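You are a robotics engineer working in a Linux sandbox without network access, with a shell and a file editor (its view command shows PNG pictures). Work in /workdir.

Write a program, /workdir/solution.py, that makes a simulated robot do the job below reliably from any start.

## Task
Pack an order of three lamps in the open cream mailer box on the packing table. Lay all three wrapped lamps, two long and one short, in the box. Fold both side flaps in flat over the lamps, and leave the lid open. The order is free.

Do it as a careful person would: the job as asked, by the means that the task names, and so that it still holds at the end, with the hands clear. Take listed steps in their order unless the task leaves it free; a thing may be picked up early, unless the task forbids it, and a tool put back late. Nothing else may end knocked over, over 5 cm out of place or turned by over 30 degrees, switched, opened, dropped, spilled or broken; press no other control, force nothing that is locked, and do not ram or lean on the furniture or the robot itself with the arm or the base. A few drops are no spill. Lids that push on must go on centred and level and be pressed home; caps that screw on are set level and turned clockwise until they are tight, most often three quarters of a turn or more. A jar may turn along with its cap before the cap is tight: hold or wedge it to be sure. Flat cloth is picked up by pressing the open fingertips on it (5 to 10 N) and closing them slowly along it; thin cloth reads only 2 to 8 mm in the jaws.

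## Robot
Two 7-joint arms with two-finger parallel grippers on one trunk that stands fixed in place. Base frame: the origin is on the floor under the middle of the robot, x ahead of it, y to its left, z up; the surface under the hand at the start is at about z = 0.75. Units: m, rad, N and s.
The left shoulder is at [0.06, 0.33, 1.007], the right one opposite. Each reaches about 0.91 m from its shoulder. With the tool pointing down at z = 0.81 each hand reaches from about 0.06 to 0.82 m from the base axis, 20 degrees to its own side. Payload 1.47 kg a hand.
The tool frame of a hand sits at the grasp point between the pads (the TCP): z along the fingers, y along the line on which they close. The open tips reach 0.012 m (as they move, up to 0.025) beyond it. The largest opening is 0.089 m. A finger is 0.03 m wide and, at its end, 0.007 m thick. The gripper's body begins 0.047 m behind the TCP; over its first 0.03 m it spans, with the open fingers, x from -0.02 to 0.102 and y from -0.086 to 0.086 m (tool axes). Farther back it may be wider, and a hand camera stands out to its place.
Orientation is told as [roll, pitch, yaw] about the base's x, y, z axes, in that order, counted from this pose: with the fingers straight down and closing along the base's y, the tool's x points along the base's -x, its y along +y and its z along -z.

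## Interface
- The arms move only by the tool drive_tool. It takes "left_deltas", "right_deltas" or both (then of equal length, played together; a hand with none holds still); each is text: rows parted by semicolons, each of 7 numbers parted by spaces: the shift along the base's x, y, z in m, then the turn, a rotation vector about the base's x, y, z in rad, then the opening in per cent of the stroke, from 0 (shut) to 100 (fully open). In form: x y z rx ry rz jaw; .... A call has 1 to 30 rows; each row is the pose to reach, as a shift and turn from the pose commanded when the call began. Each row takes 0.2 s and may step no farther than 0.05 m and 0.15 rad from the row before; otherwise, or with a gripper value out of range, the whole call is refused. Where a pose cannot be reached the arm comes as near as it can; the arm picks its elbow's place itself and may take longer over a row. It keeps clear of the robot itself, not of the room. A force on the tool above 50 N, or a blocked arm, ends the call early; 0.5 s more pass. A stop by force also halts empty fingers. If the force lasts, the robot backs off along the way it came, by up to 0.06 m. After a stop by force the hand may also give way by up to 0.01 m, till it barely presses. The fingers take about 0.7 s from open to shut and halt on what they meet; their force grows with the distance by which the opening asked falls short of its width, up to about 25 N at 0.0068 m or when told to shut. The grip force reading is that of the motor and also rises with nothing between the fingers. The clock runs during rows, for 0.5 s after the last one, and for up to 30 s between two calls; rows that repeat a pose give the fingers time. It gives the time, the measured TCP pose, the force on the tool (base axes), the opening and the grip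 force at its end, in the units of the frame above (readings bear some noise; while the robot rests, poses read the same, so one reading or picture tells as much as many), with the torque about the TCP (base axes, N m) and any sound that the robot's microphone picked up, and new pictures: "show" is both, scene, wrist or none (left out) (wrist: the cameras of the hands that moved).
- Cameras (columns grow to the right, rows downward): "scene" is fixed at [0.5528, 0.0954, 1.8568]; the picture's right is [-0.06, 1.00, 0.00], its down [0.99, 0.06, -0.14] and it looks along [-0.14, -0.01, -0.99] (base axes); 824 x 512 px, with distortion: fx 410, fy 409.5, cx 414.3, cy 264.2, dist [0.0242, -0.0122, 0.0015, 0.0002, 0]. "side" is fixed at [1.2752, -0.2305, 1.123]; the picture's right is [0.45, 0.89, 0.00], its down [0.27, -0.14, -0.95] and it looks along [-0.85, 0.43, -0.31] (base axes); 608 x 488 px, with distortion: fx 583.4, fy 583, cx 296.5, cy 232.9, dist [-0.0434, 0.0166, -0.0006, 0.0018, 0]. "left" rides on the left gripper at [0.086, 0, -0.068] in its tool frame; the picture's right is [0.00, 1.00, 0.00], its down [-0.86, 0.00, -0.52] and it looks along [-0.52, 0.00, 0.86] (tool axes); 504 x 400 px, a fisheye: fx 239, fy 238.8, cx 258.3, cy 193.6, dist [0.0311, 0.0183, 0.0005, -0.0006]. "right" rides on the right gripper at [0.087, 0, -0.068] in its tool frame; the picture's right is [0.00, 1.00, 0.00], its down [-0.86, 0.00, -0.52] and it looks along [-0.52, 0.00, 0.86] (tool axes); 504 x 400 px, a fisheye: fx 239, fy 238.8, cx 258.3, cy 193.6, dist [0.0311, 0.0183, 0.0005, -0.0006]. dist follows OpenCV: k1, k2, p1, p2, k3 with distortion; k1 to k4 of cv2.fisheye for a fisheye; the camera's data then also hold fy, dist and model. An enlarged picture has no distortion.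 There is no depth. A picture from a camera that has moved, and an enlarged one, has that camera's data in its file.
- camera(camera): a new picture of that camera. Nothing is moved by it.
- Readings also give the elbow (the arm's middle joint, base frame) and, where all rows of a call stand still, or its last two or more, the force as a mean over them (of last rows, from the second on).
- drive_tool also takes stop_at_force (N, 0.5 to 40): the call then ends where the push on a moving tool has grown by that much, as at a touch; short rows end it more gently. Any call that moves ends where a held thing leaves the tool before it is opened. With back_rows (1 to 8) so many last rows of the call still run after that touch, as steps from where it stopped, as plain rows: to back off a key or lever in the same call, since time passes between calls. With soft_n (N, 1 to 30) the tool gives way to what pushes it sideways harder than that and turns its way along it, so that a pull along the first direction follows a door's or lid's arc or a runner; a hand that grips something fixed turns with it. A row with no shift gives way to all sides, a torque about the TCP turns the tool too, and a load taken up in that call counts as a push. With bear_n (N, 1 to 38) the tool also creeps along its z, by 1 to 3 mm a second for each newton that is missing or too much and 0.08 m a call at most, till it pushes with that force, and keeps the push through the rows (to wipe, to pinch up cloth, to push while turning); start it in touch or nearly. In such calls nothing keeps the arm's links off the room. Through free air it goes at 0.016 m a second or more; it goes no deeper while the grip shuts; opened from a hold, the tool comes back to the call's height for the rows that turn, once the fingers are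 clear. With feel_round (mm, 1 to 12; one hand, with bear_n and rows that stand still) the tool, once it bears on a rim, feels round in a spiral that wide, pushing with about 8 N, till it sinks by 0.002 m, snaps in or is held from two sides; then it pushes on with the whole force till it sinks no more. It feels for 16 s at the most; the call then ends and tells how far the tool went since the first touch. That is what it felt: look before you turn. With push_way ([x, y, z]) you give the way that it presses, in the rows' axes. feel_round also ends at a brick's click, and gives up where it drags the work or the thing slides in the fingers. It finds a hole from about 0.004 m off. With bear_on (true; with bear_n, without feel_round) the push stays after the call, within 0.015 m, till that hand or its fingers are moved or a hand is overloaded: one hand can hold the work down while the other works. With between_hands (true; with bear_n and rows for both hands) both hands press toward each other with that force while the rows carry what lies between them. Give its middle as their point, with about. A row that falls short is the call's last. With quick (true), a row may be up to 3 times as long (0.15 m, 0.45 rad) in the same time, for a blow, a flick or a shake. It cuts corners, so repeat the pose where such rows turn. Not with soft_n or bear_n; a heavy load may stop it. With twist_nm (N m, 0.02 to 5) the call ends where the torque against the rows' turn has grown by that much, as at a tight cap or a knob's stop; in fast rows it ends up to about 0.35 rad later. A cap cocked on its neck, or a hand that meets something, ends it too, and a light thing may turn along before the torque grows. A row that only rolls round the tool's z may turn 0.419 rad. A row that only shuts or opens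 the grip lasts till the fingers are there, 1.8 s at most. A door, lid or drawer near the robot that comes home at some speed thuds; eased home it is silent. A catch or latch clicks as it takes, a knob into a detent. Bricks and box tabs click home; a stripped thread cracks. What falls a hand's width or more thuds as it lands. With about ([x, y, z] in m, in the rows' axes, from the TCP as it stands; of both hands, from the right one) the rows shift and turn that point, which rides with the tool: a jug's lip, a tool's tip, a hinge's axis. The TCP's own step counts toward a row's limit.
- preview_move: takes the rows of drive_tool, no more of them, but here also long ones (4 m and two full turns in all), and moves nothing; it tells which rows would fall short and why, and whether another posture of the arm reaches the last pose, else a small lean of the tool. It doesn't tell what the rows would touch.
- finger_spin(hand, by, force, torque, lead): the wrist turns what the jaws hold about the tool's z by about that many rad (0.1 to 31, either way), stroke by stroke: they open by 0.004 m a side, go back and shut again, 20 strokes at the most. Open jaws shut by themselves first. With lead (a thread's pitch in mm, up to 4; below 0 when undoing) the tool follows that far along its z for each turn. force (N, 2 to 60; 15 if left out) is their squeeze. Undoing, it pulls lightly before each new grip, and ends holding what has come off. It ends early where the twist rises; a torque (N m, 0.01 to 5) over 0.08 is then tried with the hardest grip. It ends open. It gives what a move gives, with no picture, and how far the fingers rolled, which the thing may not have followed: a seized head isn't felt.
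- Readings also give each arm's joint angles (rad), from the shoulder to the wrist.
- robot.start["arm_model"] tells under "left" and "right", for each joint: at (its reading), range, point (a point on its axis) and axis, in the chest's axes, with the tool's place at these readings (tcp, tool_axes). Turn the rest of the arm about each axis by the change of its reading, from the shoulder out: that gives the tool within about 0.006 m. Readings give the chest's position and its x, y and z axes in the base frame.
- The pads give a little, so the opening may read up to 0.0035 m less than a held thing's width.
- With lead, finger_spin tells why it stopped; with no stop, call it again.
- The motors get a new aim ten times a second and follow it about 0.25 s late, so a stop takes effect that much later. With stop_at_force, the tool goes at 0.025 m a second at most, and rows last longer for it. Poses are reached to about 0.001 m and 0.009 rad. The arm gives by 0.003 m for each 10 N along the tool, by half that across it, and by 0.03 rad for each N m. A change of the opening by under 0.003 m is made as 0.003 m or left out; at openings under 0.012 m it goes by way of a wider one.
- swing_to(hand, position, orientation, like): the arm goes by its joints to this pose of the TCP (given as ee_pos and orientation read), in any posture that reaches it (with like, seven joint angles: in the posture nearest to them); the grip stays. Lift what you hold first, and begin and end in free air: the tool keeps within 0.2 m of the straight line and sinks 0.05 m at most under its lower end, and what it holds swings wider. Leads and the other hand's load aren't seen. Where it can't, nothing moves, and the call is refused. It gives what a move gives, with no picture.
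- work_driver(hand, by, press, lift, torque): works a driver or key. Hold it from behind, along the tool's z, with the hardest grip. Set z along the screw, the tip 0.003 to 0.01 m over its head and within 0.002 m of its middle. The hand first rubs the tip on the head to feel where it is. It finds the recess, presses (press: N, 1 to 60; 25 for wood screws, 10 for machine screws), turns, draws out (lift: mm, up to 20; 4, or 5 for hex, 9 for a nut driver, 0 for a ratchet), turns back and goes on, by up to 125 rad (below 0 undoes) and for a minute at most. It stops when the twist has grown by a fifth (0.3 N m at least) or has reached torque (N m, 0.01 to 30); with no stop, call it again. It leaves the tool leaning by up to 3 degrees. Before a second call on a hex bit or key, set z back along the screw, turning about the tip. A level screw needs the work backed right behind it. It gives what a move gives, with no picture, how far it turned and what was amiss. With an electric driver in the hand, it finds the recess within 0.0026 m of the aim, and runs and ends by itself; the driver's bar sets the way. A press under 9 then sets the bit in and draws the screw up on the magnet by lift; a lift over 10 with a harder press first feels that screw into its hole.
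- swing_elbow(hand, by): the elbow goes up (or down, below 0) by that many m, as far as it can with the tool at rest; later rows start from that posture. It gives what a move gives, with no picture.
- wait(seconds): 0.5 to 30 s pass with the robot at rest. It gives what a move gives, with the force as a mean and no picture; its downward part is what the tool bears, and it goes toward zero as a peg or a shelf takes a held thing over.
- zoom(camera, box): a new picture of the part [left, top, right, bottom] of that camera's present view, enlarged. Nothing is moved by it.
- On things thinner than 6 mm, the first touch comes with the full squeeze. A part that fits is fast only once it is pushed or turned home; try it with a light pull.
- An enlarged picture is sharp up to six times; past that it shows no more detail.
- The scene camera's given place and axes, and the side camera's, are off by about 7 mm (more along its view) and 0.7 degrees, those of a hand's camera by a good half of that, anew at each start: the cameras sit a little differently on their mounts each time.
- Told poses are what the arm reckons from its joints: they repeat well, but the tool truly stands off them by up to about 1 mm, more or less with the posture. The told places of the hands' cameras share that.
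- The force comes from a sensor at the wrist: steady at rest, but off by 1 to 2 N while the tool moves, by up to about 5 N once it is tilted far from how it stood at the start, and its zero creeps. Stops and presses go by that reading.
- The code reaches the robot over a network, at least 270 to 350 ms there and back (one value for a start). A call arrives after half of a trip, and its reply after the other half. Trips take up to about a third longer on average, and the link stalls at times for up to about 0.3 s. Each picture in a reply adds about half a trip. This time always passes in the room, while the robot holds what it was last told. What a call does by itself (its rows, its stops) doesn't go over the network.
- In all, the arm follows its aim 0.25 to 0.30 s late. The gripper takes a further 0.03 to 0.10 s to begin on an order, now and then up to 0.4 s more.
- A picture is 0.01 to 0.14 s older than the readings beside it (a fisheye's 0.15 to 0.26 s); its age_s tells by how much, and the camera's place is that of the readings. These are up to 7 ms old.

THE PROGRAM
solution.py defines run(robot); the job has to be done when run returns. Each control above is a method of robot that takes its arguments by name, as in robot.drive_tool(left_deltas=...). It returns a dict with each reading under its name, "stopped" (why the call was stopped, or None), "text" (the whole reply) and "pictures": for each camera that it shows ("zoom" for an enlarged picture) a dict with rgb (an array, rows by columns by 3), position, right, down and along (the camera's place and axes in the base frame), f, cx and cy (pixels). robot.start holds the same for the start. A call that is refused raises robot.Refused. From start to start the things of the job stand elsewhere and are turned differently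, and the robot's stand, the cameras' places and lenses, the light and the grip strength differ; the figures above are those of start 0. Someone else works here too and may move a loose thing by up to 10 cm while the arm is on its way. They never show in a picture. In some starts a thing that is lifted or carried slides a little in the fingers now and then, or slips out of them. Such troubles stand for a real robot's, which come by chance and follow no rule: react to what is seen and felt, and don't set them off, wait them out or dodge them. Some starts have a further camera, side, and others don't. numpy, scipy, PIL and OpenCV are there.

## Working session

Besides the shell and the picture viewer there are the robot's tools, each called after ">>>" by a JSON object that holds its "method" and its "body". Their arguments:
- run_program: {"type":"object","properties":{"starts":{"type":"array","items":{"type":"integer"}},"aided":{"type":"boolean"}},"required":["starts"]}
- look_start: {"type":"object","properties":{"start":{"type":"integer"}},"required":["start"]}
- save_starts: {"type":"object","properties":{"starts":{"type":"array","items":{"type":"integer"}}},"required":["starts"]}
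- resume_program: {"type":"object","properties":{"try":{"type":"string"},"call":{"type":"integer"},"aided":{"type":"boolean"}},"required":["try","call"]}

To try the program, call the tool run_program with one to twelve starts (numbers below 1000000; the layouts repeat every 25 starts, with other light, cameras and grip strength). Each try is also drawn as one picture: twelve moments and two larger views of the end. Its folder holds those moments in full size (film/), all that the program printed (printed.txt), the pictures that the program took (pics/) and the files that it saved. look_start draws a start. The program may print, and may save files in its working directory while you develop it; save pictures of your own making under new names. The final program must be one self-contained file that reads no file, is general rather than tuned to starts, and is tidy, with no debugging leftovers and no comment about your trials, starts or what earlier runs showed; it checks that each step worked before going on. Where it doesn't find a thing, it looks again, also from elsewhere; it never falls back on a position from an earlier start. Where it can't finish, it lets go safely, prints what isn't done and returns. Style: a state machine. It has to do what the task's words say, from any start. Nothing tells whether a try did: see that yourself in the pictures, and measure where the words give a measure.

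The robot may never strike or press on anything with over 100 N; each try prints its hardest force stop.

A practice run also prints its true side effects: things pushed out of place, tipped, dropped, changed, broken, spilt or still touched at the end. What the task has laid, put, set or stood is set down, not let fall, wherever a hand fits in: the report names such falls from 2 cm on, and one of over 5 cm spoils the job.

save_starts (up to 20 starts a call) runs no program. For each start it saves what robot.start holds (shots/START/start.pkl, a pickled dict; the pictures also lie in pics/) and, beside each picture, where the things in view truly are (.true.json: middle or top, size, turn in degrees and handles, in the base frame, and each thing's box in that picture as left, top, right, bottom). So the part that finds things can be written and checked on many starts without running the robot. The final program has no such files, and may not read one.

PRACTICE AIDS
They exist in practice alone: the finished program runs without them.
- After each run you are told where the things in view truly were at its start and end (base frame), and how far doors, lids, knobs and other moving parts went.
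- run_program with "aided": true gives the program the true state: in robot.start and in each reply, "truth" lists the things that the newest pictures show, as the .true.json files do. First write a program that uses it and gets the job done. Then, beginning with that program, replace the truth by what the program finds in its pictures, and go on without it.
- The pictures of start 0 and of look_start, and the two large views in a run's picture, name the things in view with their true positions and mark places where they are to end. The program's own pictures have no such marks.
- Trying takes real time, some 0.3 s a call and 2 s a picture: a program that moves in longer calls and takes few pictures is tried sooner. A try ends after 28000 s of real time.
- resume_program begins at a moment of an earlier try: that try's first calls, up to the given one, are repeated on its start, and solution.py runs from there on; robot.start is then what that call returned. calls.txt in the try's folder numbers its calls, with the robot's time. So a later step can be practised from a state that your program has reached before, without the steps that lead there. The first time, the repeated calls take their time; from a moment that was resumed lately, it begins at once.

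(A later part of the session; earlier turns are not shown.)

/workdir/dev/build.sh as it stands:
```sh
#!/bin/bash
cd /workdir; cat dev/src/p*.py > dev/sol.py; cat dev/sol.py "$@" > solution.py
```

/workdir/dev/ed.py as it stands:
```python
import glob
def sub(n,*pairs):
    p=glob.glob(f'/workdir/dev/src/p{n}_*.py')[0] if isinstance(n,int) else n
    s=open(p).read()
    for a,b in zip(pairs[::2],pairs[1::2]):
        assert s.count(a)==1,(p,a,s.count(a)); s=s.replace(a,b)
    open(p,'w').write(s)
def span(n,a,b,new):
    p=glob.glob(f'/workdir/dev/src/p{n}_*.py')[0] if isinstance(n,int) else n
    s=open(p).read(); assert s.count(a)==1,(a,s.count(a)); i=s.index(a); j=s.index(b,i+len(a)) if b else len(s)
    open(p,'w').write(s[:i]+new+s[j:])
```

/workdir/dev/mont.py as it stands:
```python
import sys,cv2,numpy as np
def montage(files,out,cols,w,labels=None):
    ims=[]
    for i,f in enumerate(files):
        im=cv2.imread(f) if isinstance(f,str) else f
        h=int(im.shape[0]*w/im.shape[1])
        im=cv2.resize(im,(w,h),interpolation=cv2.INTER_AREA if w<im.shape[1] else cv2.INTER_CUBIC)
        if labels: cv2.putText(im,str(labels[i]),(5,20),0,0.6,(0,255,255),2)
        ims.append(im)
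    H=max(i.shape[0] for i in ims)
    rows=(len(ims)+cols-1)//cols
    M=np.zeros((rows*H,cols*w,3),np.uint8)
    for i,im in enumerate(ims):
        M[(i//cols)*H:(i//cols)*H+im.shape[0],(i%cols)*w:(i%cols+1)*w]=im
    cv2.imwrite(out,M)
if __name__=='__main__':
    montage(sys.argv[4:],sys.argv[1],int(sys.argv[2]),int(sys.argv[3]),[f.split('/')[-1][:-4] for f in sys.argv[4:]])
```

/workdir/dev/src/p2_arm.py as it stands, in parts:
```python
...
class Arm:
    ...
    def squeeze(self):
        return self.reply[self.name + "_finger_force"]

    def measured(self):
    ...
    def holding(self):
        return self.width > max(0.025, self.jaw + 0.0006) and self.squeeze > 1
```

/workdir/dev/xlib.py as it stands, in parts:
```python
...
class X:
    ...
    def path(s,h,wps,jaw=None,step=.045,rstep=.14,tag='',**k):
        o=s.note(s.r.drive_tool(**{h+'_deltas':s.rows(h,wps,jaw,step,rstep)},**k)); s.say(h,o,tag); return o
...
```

```bash
cd /workdir; cat dev/src/p4_vision.py
```

```text
# --------------------------------------------------------------------------- seeing

# Hues are log(blue / red), counted from that of the box's cream inside.
WOOD_HUE, PALE_FROM, LAMP_FROM, LAMP_HUE, BLUE_FROM = -0.59, -0.19, 0.055, 0.12, 0.45
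MOUNT_SPREAD = np.array([0.004] * 3 + [0.007] * 3 + [0.7])
# How freely a fit may shift a lamp along, and turn it about, its own axes.
LYING = np.array([0.02, 0.02, 1e-5, 1e-5, 1e-5, 0.2])
ANYHOW = np.array([0.02, 0.02, 0.02, 1e-5, 0.2, 0.2])
IN_JAWS = np.array([0.02, 0.001, 0.003, 1e-5, 0.1, 0.02])
BIN_HEIGHT, CLUTTER_HEIGHT = 0.135, 0.05


class Camera:
    """A hand camera and what has been learnt about it: its colour cast and how it is mounted."""

    def __init__(self, picture):
        self.focal = np.array([picture["f"], picture["fy"]])
        self.middle = np.array([picture["cx"], picture["cy"]])
        self.lens = np.polynomial.Polynomial([0, 1, *itertools.chain(*((0, k) for k in picture["dist"]))])
        self.mount = np.zeros(7)        # shift, turn, and how many pixels pale areas bloom
        self.cream = None
        rows, columns = picture["rgb"].shape[:2]
        plane = (np.dstack(np.meshgrid(np.arange(columns), np.arange(rows))) - self.middle) / self.focal
        angles = np.linspace(0, 1.5, 600)
        angle = np.interp(norm(plane), self.lens(angles), angles)
        self.rays = np.dstack([unit(plane) * np.sin(angle)[..., None], np.cos(angle)])
        self.lit = angle < 1.05

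    def pixels(self, local):
        angle = np.minimum(np.arctan2(norm(local[..., :2]), local[..., 2]), 1.5)
        return self.middle + self.focal * unit(local[..., :2]) * self.lens(angle)[..., None]


def square(size):
    return np.ones((size, size), np.uint8)


class View:
    """One picture from a hand camera, as a map of hues."""

    def __init__(self, camera, picture, tool, opening):
        self.camera = camera
        self.told_eye = np.array(picture["position"])
        self.told_axes = np.c_[picture["right"], picture["down"], picture["along"]]
        red, green, blue = cv2.split(np.log(cv2.GaussianBlur(np.float32(picture["rgb"]), (0, 0), 0.9) + 1))
        self.raw_hue = blue - red
        self.green = green - red - 0.34 * self.raw_hue      # the same for all shades of the wood
        self.clear = np.float32(camera.lit)
        doubt = 0.002 if camera.mount.any() else 0.007
        palm = [Block.spanning((-0.023, 0.023), (y, y + 0.0265), (-0.12, -0.047))
                for y in np.arange(-2, 2) * 0.0265]
        for block in finger_blocks(opening) + palm:
            self.cover(block.grown(doubt).placed(*tool).corners())
        if camera.cream is None:
            hues, seen = self.sample(self.raw_hue, Chart(0.01, (0.30, 0.85), (-0.42, 0.42)).points)
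            camera.cream = np.percentile(hues[seen], 20) - WOOD_HUE

    @property
    def eye(self):
        return self.told_eye + self.told_axes @ self.camera.mount[:3]

    @property
    def axes(self):
        return self.told_axes @ rotation(self.camera.mount[3:6])

    @property
    def hue(self):
        return np.float32(self.raw_hue - self.camera.cream)

    @property
    def pale(self):
        """From 0 to 1: how surely each pixel is cream or wrap, and neither wood, kraft nor blue."""
        return np.clip(0.5 + np.minimum(self.hue - PALE_FROM, BLUE_FROM - self.hue) / 0.3, 0, 1)

    @cached_property
    def wrapped(self):
        """From 0 to 1: how surely each pixel is wrap.  Edges lie halfway to the background's hue."""
        hue = self.hue
        core = cv2.morphologyEx(np.uint8((hue > LAMP_FROM) & (hue < 0.3)), cv2.MORPH_OPEN, square(3))
        background = np.minimum(cv2.erode(hue, square(7)), 0)
        share = np.clip((hue - background) / (LAMP_HUE - background), 0, 1)
        return np.float32(share * cv2.dilate(core, square(7)) * (hue < BLUE_FROM))

    def project(self, points):
        return self.camera.pixels((points - self.eye) @ self.axes)

    def cover(self, points):
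        """Leave out the part of the picture that a thing spanning these points hides."""
        self.clear = cv2.fillConvexPoly(self.clear.copy(), cv2.convexHull(np.int32(self.project(points).round())), 0)

    def keep_to(self, table):
        """Leave out the floor and the robot, which are as pale as the things on the table."""
        rays = self.camera.rays @ self.axes.T
        spots = self.eye + rays * (TABLE - self.eye[2]) / np.minimum(rays[..., 2:], -0.01)
        self.clear = self.clear * np.all((spots > table.centre - table.half)[..., :2], axis=-1)

    def cover_lamp(self, lamp):
        points, normals = replace(lamp, traced=None).silhouette(self.eye)
        self.cover(points + 0.005 * normals)

    def sample(self, image, points):
        """The image at a two-dimensional array of points, and which of them are in clear view."""
        pixels = np.float32(self.project(points))
        if not pixels.size:
            return np.zeros(points.shape[:2]), np.zeros(points.shape[:2], bool)
        return (cv2.remap(np.float32(image), pixels, None, cv2.INTER_LINEAR),
                cv2.remap(self.clear, pixels, None, cv2.INTER_LINEAR) > 0.99)

    def edges(self, image, points, strides, count):
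        """Where the image falls through 0.5 within `count` strides of each point (NaN: nowhere)."""
        steps = np.arange(-count - 2, count + 3)
        level, clear = self.sample(image, points[:, None] + steps[:, None] * strides[:, None])
        inner, outer = level[:, 1:-2], level[:, 2:-1]
        falls = ((level[:, :-3] > 0.5) & (inner > 0.5) & (outer <= 0.5) & (level[:, 3:] <= 0.5)
                 & clear[:, :-3] & clear[:, 3:])
        places = np.where(falls, steps[1:-2] + (inner - 0.5) / np.maximum(inner - outer, 1e-6), np.inf)
        nearest = places[np.arange(len(points)), np.abs(places).argmin(axis=1)]
        return np.where(np.isfinite(nearest), nearest, np.nan)

    def expect(self, box):
        """For every third pixel: whether the box's cream should show there."""
        rays = self.camera.rays[::3, ::3]
        faces = box.trace(self.eye, rays.reshape(-1, 3) @ self.axes.T)[0].reshape(rays.shape[:2])
        return (faces == CREAM) & (self.clear[::3, ::3] > 0)

    def shows(self, box):
        return self.expect(box).sum() > 500


class Chart:
    """A grid over the table, on which views are laid together as seen from above."""

    def __init__(self, cell, x_range=(0.08, 1.22), y_range=(-0.68, 0.72)):
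        self.cell = cell
        x, y = np.meshgrid(np.arange(*x_range, cell), np.arange(*y_range, cell), indexing="ij")
        self.points = np.dstack([x, y, np.full_like(x, TABLE)])

    def window(self, reach):
        """Offsets from the middle cell of a square kernel."""
        steps = np.arange(-int(reach / self.cell), int(reach / self.cell) + 1) * self.cell
        return np.dstack(np.meshgrid(steps, steps, [0.0], indexing="ij"))

    def vote(self, views, test, height, box=None):
        """From -1 to 1: how the views that see each cell answer `test`; 0 where none sees it."""
        points, total, voters = self.points + height * UP, 0, 0
        for view in views:
            answer, seen = view.sample(test(view), points)
            if box:
                seen[seen] = ~box.hides(view.eye, points[seen])
            total, voters = total + (2 * answer - 1) * seen, voters + seen
        return total / np.maximum(voters, 1)

    def under(self, blocks, margin):
        covered = np.zeros(self.points.shape[:2], np.uint8)
        for block in blocks:
            cells = (block.grown(margin).corners() - self.points[0, 0])[:, 1::-1] / self.cell
            cv2.fillConvexPoly(covered, cv2.convexHull(np.int32(cells.round())), 1)
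        return covered > 0

    def blocks(self, mask, height):
        """A block of that height round each sizeable patch of the mask, the largest first."""
        count, labels, stats, _ = cv2.connectedComponentsWithStats(np.uint8(mask))
        found = []
        for label in sorted(range(1, count), key=lambda i: -stats[i, cv2.CC_STAT_AREA]):
            if stats[label, cv2.CC_STAT_AREA] * self.cell ** 2 > 0.003:
                middle, size, angle = cv2.minAreaRect(np.float32(self.points[labels == label][:, :2]))
                found.append(Block(np.array([*middle, TABLE + height / 2]), about(2, angle * DEG),
                                   np.array([*np.add(size, self.cell), height]) / 2))
        return found


def correlate(image, kernel):
    return cv2.filter2D(np.float32(image), -1, np.float32(kernel), borderType=cv2.BORDER_CONSTANT)


def robust_step(slopes, errors, outlier, so_far, spread):
    """One Gauss-Newton step that discounts large errors and keeps the total change within `spread`."""
    slopes, errors = np.concatenate(slopes), np.concatenate(errors)
    slopes, errors = slopes[np.isfinite(errors)], errors[np.isfinite(errors)]
    step = np.zeros(len(spread))
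    for _ in range(6):
        weights = 0.3 / (1 + ((errors - slopes @ step) / outlier) ** 2)
        step = np.linalg.solve(slopes.T @ (weights[:, None] * slopes) + np.diag(spread ** -2.0),
                               slopes.T @ (weights * errors) - so_far / spread ** 2)
    return step


def cream_outline(view, box):
    """Which points of the box's outline border its cream in this view, and a pixel's outward stride."""
    points, directions = box.outline()
    sight = points - view.eye
    pixel = unit(np.cross(directions, sight)) * norm(sight)[:, None] / view.camera.focal[0]
    cream = [box.trace(view.eye, sight + shift * pixel)[0] == CREAM for shift in (-3, -0.1, 0.1, 3)]
    index = np.flatnonzero((cream[0] == cream[1]) & (cream[1] != cream[2]) & (cream[2] == cream[3]))
    return index, np.where(cream[1], 1, -1)[index, None] * pixel[index]


def fit_box(views, box, searches=(12, 6, 3, 3), hinges=0.01, calibrate=False):
    """Fit the box to its outline in the views; with `calibrate`, the cameras' mounts as well."""
    cameras = list(dict.fromkeys(view.camera for view in views)) if calibrate else []
    spread = np.concatenate([[0.02, 0.02, 0.15, hinges, hinges, hinges / 2]] + [MOUNT_SPREAD] * len(cameras))
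    changed, small = np.zeros(6), 1e-5
    for search in searches:
        points = box.outline()[0]
        motions = np.array([box.adjusted(step).outline()[0] - points for step in small * np.eye(6)]) / small
        slopes, errors = [], []
        for view in views:
            index, strides = cream_outline(view, box)
            gauge = strides / dot(strides, strides)[:, None]
            mounting = np.c_[-gauge @ view.axes, np.cross(gauge, points[index] - view.eye) @ view.axes,
                             np.ones(len(index))]
            slopes.append(np.hstack([dot(motions[:, index], gauge).T,
                                     *(mounting * (camera is view.camera) for camera in cameras)]))
            errors.append(view.edges(view.pale, points[index], strides, search) - view.camera.mount[6])
        so_far = np.concatenate([changed] + [camera.mount for camera in cameras])
        step = robust_step(slopes, errors, 0.2 * search, so_far, spread)
        box, changed = box.adjusted(step[:6]), changed + step[:6]
        for camera, change in zip(cameras, step[6:].reshape(-1, 7)):
            camera.mount = camera.mount + change
    return box


def box_overlap(views, box):
    """How many pixels in and round the box are pale in both the views and the model, and in either."""
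    both = either = 0
    for view in views:
        expected, pale = view.expect(box), view.pale[::3, ::3] > 0.5
        near = (view.clear[::3, ::3] > 0) & (cv2.dilate(np.uint8(expected), square(9)) > 0)
        both += np.sum(pale & expected)
        either += np.sum(near & (expected | (pale & (view.hue[::3, ::3] < LAMP_FROM))))
    return both, max(either, 200)


def box_match(views, box):
    return np.divide(*box_overlap(views, box))


def find_box(views, like):
    """Search the whole table, and the place of `like`, for a box with its flaps and lid."""
    chart = Chart(0.01)
    votes = chart.vote(views, lambda view: (view.hue > PALE_FROM) & (view.hue < 0.3), RIM)
    window, high = chart.window(0.32), (TABLE + 10) * UP
    rays = (window + (TABLE + RIM) * UP - high).reshape(-1, 3)
    peaks = []
    for yaw in np.arange(0, 360, 7.5) * DEG:
        shape = np.uint8(replace(like, x=0.0, y=0.0, yaw=yaw).trace(high, rays)[0] == CREAM)
        shape = shape.reshape(window.shape[:2])
        score = correlate(votes, 1.7 * shape - 0.7 * cv2.dilate(shape, square(7)))
        x, y, _ = chart.points.reshape(-1, 3)[score.argmax()]
        peaks.append((score.max(), replace(like, x=x, y=y, yaw=yaw)))
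    guesses = []
    for _, box in sorted(peaks, key=lambda peak: -peak[0]):
        if len(guesses) < 4 and all(abs(wrap(box.yaw - other.yaw)) > 20 * DEG for other in guesses):
            guesses.append(box)
    fits = [fit_box(views, box, (24, 16, 10, 6, 3)) for box in guesses] + [fit_box(views, like)]
    return max(fits, key=lambda box: np.dot(box_overlap(views, box), [1, -0.7]))


def read_flaps(views, box):
    """The box with its flaps at whatever angles suit the views best."""
    for side in SIDES:
        angles = [box.flap(side), *np.arange(0, 141, 20) * DEG]
        box = max((box.with_flap(side, angle) for angle in angles), key=partial(box_match, views))
    return box


def learn_cream(views, box):
    """Set each camera's hue scale by the box's inside."""
    for camera in {view.camera for view in views}:
        hues = np.concatenate([view.raw_hue[::3, ::3][view.expect(box)] for view in views if view.camera is camera])
        if len(hues) > 300:
            camera.cream = np.percentile(hues, 60)


def lamp_edges(view, lamp, box, search):
    """The lamp's outline as far as it is in view: points, normals, and how far out its edge shows."""
    points, normals = lamp.silhouette(view.eye)
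    beside = points + 0.003 * normals
    blue, seen = view.sample(view.hue > BLUE_FROM, beside[None])
    shown = seen[0] & (blue[0] < 0.1) & ~box.hides(view.eye, beside) & ~box.hides(view.eye, points)
    points, normals = points[shown], normals[shown]
    return points, normals, 0.001 * view.edges(view.wrapped, points, 0.001 * normals, int(search / 0.001))


def trace_lamp(view, lamp, box):
    """The lamp with its own lumpy outline, by which a small slide in the jaws shows."""
    points, normals, misses = lamp_edges(view, lamp, box, 0.008)
    found = np.isfinite(misses)
    points = (points + misses[:, None] * normals - lamp.centre)[found]
    return replace(lamp, traced=(points @ lamp.axes, normals[found] @ lamp.axes) if found.sum() > 20 else None)


def in_good_view(view, lamp, box):
    shown = len(lamp_edges(view, lamp, box, 0.001)[0]) / len(lamp.silhouette(view.eye)[0])
    return shown > 0.5 and unit(view.eye - lamp.centre)[2] > 0.75


def fit_lamp(views, lamp, box, spread=LYING, searches=(0.024, 0.012, 0.006, 0.006)):
    changed, noise = np.zeros(6), 0.0015
    for search in searches:
        slopes, errors = [], []
        for view in views:
            points, normals, misses = lamp_edges(view, lamp, box, search)
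            slopes.append(np.c_[normals @ lamp.axes, np.cross(points - lamp.centre, normals) @ lamp.axes] / noise)
            errors.append(misses / noise)
        step = robust_step(slopes, errors, 0.5 * search / noise, changed, spread)
        lamp, changed = lamp.adjusted(step), changed + step
    return lamp


def lamp_match(views, lamp, box):
    """Up to 1: how much of the lamp's outline shows where it should."""
    score = total = 0
    for view in views:
        points, normals, misses = lamp_edges(view, lamp, box, 0.008)
        endwise = np.abs(normals @ lamp.axes[:, 0])             # the ends tell the kinds apart
        beyond = np.prod(view.sample(view.wrapped, (points + 0.01 * normals)[None]), axis=0)[0]
        score += np.nansum((1 + 2 * endwise) * np.exp(-(misses / 0.0045) ** 2)) - 3 * beyond @ endwise ** 4
        total += np.sum(1 + 2 * endwise)
    return score / max(total, 60)


def follow_held(view, lamp, box, others):
    """A lamp in the jaws, moved only if its outline plainly shows that it has slid or tipped."""
    view = copy.copy(view)
    for other in others:
        view.cover_lamp(other)
    best, best_match = lamp, lamp_match([view], lamp, box) + 0.08
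    for along, pitch in itertools.product((0, 0.025, -0.025), (0, 0.4, -0.4)):
        if best_match < 0.9 or along == pitch == 0:
            slid = fit_lamp([view], lamp.adjusted(np.array([along, 0, 0, 0, pitch, 0])), box, IN_JAWS)
            match = lamp_match([view], slid, box) - 0.2 * abs(pitch)
            if match > best_match:
                best, best_match = slid, match
    return best


def lamp_gone(views, lamp, box, least=0.7):
    """Whether the views plainly show something else where the lamp should be."""
    points, answers = lamp.spine(15, 0.85) + np.outer([0, -0.01, 0.01], lamp.axes[:, 1])[:, None], []
    for view in views:
        wrapped, seen = view.sample(np.maximum(view.wrapped, view.hue > 0.3), points)
        answers.extend(wrapped.max(axis=0)[seen[0] & ~box.hides(view.eye, points[0])] > 0.5)
    return len(answers) >= 8 and np.mean(answers) < least


def laid_flat(lamp, box):
    resting = TABLE + LAMP_HEIGHT / 2 + FLOOR * box.surrounds(lamp.centre)
    return Lamp(lamp.kind, at_height(lamp.centre, resting), about(2, lamp.yaw))


def settle(views, lamp, box):
    """Fit a lamp as lying flat on the table or in the box, unless it shows to rest higher up on the box."""
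    lamp = fit_lamp(views, lamp, box, LYING, (0.03, 0.02))
    free = fit_lamp(views, lamp, box, ANYHOW, (0.016, 0.010, 0.006))
    raised = free.spine()[:, 2].max() > laid_flat(free, box).centre[2] + 0.016
    if raised and box.bears(free):
        return free
    return fit_lamp(views, laid_flat(lamp if raised else free, box), box, LYING, (0.016, 0.010, 0.006))


def lamp_spots(views, box, chart, allowed, height):
    """The likeliest places and headings for lamps whose axes lie at that height."""
    votes = chart.vote(views, lambda view: view.wrapped, height, box)
    yaws, scores = np.arange(0, 180, 7.5) * DEG, []
    for yaw in yaws:
        along, across, _ = np.abs(chart.window(0.09) @ about(2, yaw)).transpose(2, 0, 1)
        body, flanks = (along < 0.07) & (across < 0.016), (along < 0.07) & (abs(across - 0.04) < 0.008)
        scores.append(correlate(votes, body / body.sum()) - correlate(votes > 0, 0.5 * flanks / flanks.sum()))
    best, which = np.max(scores, axis=0) * allowed, np.argmax(scores, axis=0)
    spots = []
    while len(spots) < 5 and best.max() > 0.25:
        cell = np.unravel_index(best.argmax(), best.shape)
        spots.append((chart.points[cell] + height * UP, about(2, yaws[which[cell]])))
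        best[chart.under([Block(*spots[-1], np.array([0.11, 0.028, 0.01]))], 0)] = 0
    return spots


def find_lamps(views, kinds, box, table, fixtures):
    """Search the table and the box for the lamps of these kinds; returns those that were found."""
    chart = Chart(0.005)
    allowed = chart.under([table], 0) & ~chart.under(fixtures, 0)
    options, found = {kind: [(0.0, None)] for kind in kinds}, []
    for height in (LAMP_HEIGHT / 2, 1.5 * LAMP_HEIGHT):
        if len(found) == len(kinds):
            break
        for spot, kind in itertools.product(lamp_spots(views, box, chart, allowed, height), kinds):
            lamp = settle(views, Lamp(kind, *spot), box)
            raised = lamp.centre[2] > TABLE + LAMP_HEIGHT / 2 + 2 * FLOOR
            remote = max(0.0, norm(lamp.centre[:2] - [0.45, 0]) - 0.5)      # far off, a white label looks much alike
            match = lamp_match(views, lamp, box) - 0.15 * raised - 1.5 * remote
            if match > (0.25 if box.surrounds(lamp.centre) else 0.45) and not lamp_gone(views, lamp, box):
                options[kind].append((match, lamp))
        for choice in sorted(itertools.product(*options.values()), key=lambda c: -sum(match for match, _ in c)):
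            found = [lamp for _, lamp in choice if lamp]
            if all(norm(a.spine(9, 0.7)[:, None] - b.spine(9, 0.7)).min() > 0.025
                   for a, b in itertools.combinations(found, 2)):
                break
    return found


def find_table(views):
    """The table top, by its near and right edges; the others lie out of reach."""
    def is_wood(view):
        brown = (view.hue < PALE_FROM) & (view.clear > 0)
        return brown & (view.green < np.percentile(view.green[brown], 30) + 0.05)       # cardboard is greener

    def edge(votes):
        return np.cumsum(votes).argmin() + 1

    chart = Chart(0.01)
    wood = chart.vote(views, is_wood, 0.0)
    near = edge(wood[:50, 35:-30].sum(axis=1))
    right = edge(wood[near:near + 25, :70].sum(axis=0))
    return Block.spanning(*np.transpose([chart.points[near, right], chart.points[-1, -1]]))


def find_bin(views):
    chart = Chart(0.005)
    blue = chart.vote(views, lambda view: view.hue > 0.2, BIN_HEIGHT - 0.005) > 0.6
    strong = chart.vote(views, lambda view: view.hue > BLUE_FROM + 0.2, BIN_HEIGHT - 0.005) > 0
    return chart.blocks(cv2.morphologyEx(np.uint8(blue & strong), cv2.MORPH_CLOSE, square(25)), BIN_HEIGHT)[:1]


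def find_clutter(views, box, table, known):
    """Blocks round whatever else stands on the table."""
    chart = Chart(0.01)
    other = chart.vote(views, lambda view: view.hue > PALE_FROM, 0.01, box) > 0.9
    other &= chart.under([replace(table, half=table.half - [0.06, 0.03, 0])], 0) & ~chart.under(known, 0.04)
    return chart.blocks(cv2.morphologyEx(np.uint8(other), cv2.MORPH_OPEN, square(5)), CLUTTER_HEIGHT)
```

```bash
cd /workdir; python dev/rp.py 017_start13 3 504 78 82 102; cat dev/src/p3_things.py | sed -n 1,85p
```

```text
# --------------------------------------------------------------------------- the things

INNER_X, INNER_Y, WALL, RIM, FLOOR = 0.097, 0.088, 0.003, 0.060, 0.003
HINGE_X, HINGE_Z, FLAP_LENGTH, FLAP_HALF = 0.100, 0.058, 0.075, 0.084
SLOT_FROM, SLOT_TO, SLOT_HALF = 0.042, 0.054, 0.043
LID_LENGTH, LID_HALF, TUCK_LENGTH, TUCK_HALF, TUCK_FOLD = 0.177, 0.100, 0.030, 0.095, 68 * DEG
SIDES = (1, -1)
NOTHING, CREAM, KRAFT = 0, 1, 2
LAMP_HEIGHT = 0.042


@dataclass(frozen=True)
class Kind:
    name: str
    length: float
    width: float


KINDS = (Kind("thick long lamp", 0.158, 0.050), Kind("thin long lamp", 0.171, 0.039),
         Kind("short lamp", 0.134, 0.042))


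@dataclass(frozen=True, eq=False)
class Lamp:
    """A wrapped lamp; the first of its axes runs along it."""
    kind: Kind
    centre: np.ndarray
    axes: np.ndarray
    traced: tuple = None        # while held: its outline as the camera saw it when gripped, in its own frame

    @property
    def yaw(self):
        return np.arctan2(self.axes[1, 0], self.axes[0, 0])

    @property
    def half(self):
        return np.array([self.kind.length, self.kind.width, LAMP_HEIGHT]) / 2

    def placed(self, origin, axes):
        return replace(self, centre=origin + axes @ self.centre, axes=axes @ self.axes)

    def seen_from(self, origin, axes):
        return self.placed(-origin @ axes, axes.T)

    def adjusted(self, by):
        """The lamp shifted along and turned about its own axes."""
        return replace(self, centre=self.centre + self.axes @ by[:3], axes=self.axes @ rotation(by[3:]))

    def blocks(self):
        """Two crossed blocks stand in for the rounded section."""
        return [Block(self.centre, self.axes, self.half - cut) for cut in ([0, 0, 0.007], [0, 0.007, 0])]

    def spine(self, count=2, share=1.0):
        """Points along the axis, from end to end."""
        return self.centre + np.outer(np.linspace(-share, share, count) * self.half[0], self.axes[:, 0])

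    def silhouette(self, eye):
        """Points round the lamp's outline as seen from `eye`, and the outward directions there."""
        if self.traced:
            return self.centre + self.traced[0] @ self.axes.T, self.traced[1] @ self.axes.T
        circle = heading(np.arange(20) * 18 * DEG)[:, [2, 0, 1]]
        section = np.sign(circle) * np.abs(circle) ** np.where(circle[:, 2:] > 0, 1.0, 0.5) * self.half
        end = np.concatenate([section + [self.half[0] - 0.02, 0, 0],       # the wrap is pinched flat at its ends
                              section * [1, 0.75, 0.26] + [self.half[0] - 0.0015, 0, -0.005]])
        skin = self.centre + np.concatenate([end, end * [-1, 1, 1]]) @ self.axes.T
        ahead = unit(self.centre - eye)
        across = unit(np.cross(ahead, self.axes[:, 0]))
        flat = (skin - eye) @ np.c_[across, np.cross(ahead, across)] / ((skin - eye) @ ahead)[:, None]
        order = cv2.convexHull(np.float32(flat), returnPoints=False).ravel()
        loop = skin[[*order, order[0]]]
        run = np.r_[0, np.cumsum(norm(np.diff(loop, axis=0)))]
        points = np.transpose([np.interp(np.arange(0, run[-1], 0.005), run, column) for column in loop.T])
        normals = unit(np.cross(np.roll(points, 1, axis=0) - np.roll(points, -1, axis=0), points - eye))
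        return points, normals * np.sign(dot(normals, points - self.centre))[:, None]


def sheet(hinge, across, outward, half, length, start=0.0):
    """A card that runs `outward` from the middle of its hinge; across x outward is its cream side."""
    across, outward = np.array(across, dtype=float), np.array(outward, dtype=float)
    return Block(hinge + outward * (start + length) / 2, np.c_[across, outward, np.cross(across, outward)],
                 np.array([half, (length - start) / 2, 0.0]))


@dataclass(frozen=True)
class Box:
```

View /workdir/dev/m.png

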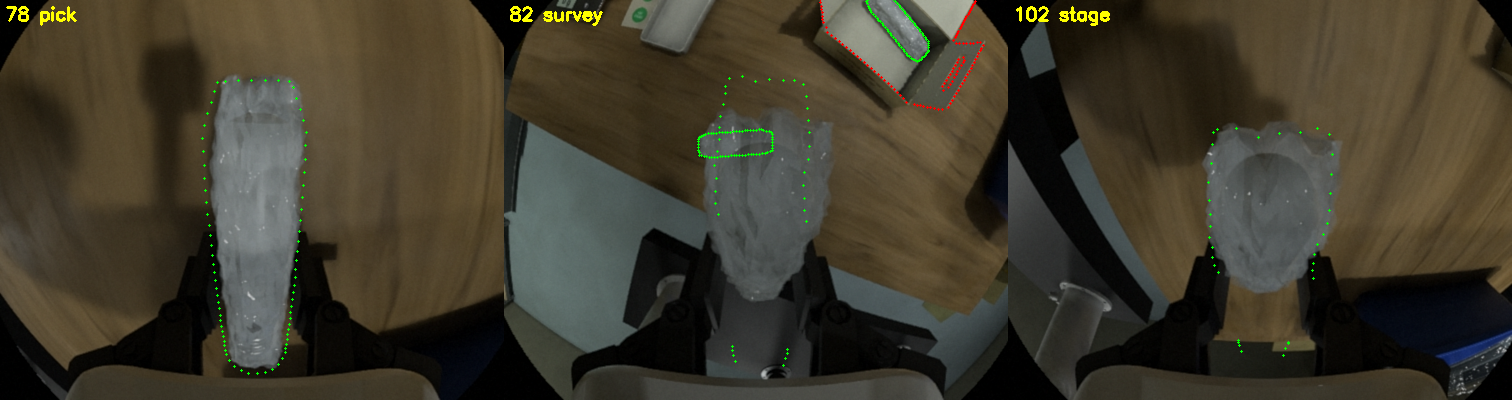

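```bash
cd /workdir; python - <<'E'
import sys; sys.path.insert(0,'dev')
from ed import *
sub(2,'''        return self.reply[self.name + "_finger_force"]
''','''        """The grip force.  The motor's reading counts only as far as something holds the jaws apart."""
        return min(self.reply[self.name + "_finger_force"], 5000 * (self.width - self.jaw))
''','''        return self.width > max(0.025, self.jaw + 0.0006) and self.squeeze > 1
''','''        return self.width > 0.025 and self.squeeze > 1.5
''')
E
bash dev/build.sh dev/dbg.py; grep -h -o 'w 0\.0[34][0-9]* [0-9.]*' runs/017_*/log.txt | sort | uniq -c | sort -k3,3 -k4,4n | awk '$4>1' | awk '{printf "%s:%s ", $3,$4}' | cut -c1-1500
```

```text
0.0352:14.7 0.0352:14.8 0.0352:14.9 0.0352:15.0 0.0352:15.1 0.0352:15.4 0.0355:9.7 0.0355:10.1 0.0355:10.2 0.0355:10.3 0.0355:10.4 0.0355:10.7 0.0355:10.8 0.0356:12.0 0.0356:12.1 0.0356:12.2 0.0356:12.5 0.0357:14.8 0.0357:15.0 0.0357:15.1 0.0357:15.2 0.0357:15.3 0.0357:15.4 0.0357:15.5 0.0357:15.6 0.0357:15.8 0.0357:16.1 0.0359:12.4 0.0359:12.5 0.0359:12.8 0.0359:12.9 0.0359:13.1 0.0359:13.4 0.036:1.5 0.036:1.8 0.036:2.0 0.036:2.1 0.036:2.2 0.036:2.3 0.036:2.4 0.036:2.6 0.036:2.7 0.036:2.8 0.036:14.4 0.0363:2.9 0.0363:3.9 0.0364:1.8 0.0364:3.4 0.0367:2.6 0.0396:10.7 0.0396:10.9 0.0396:11.0 0.0396:11.2 0.0396:11.6 0.0396:12.4 0.0396:12.9 0.0396:13.2 0.0396:13.4 0.0396:13.5 0.0396:13.7 0.0396:13.8 0.0396:13.9 0.0396:14.0 0.0396:14.1 0.0396:14.2 0.0396:14.4 0.0396:14.5 0.0399:11.2 0.0399:11.3 0.0399:11.4 0.0399:11.5 0.0399:11.7 0.0399:11.9 0.0399:12.0 0.0399:12.1 0.0399:12.2 0.0399:12.3 0.04:6.1 0.04:6.3 0.04:8.0 0.04:13.9 0.0403:4.7 0.0403:5.1 0.0404:6.3 0.0404:6.4 0.0405:4.3 0.0405:6.9 0.0405:7.0 0.0477:14.9 0.0477:15.6 0.0477:15.7 0.0477:15.8 0.0477:15.9 0.0477:16.0 0.0481:12.3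 0.0481:12.4 0.0481:12.5 0.0481:12.8 0.0481:13.1 0.0481:13.2 0.0481:14.5 0.0483:5.0 0.0483:5.4 0.0483:11.6 0.0483:11.8 0.0483:12.1 0.0483:12.2 0.0483:12.3 0.0483:12.7 0.0483:12.9 0.0483:13.0 0.0483:13.1 0.0483:13.8 0.0483:15.9 0.0483:16.1 0.0483:16.3 0.0483:16.4 0.0483:16.5 0.0483:16.7 0.0484:11.9 0.0484:12.3 0.0484:12.5 0.0484:12.7 0.0484:12.9 0.0484:13.0 0.0485:7.5 0.0487:11.3 0.0487:11.7 0.0487:11.8 
```

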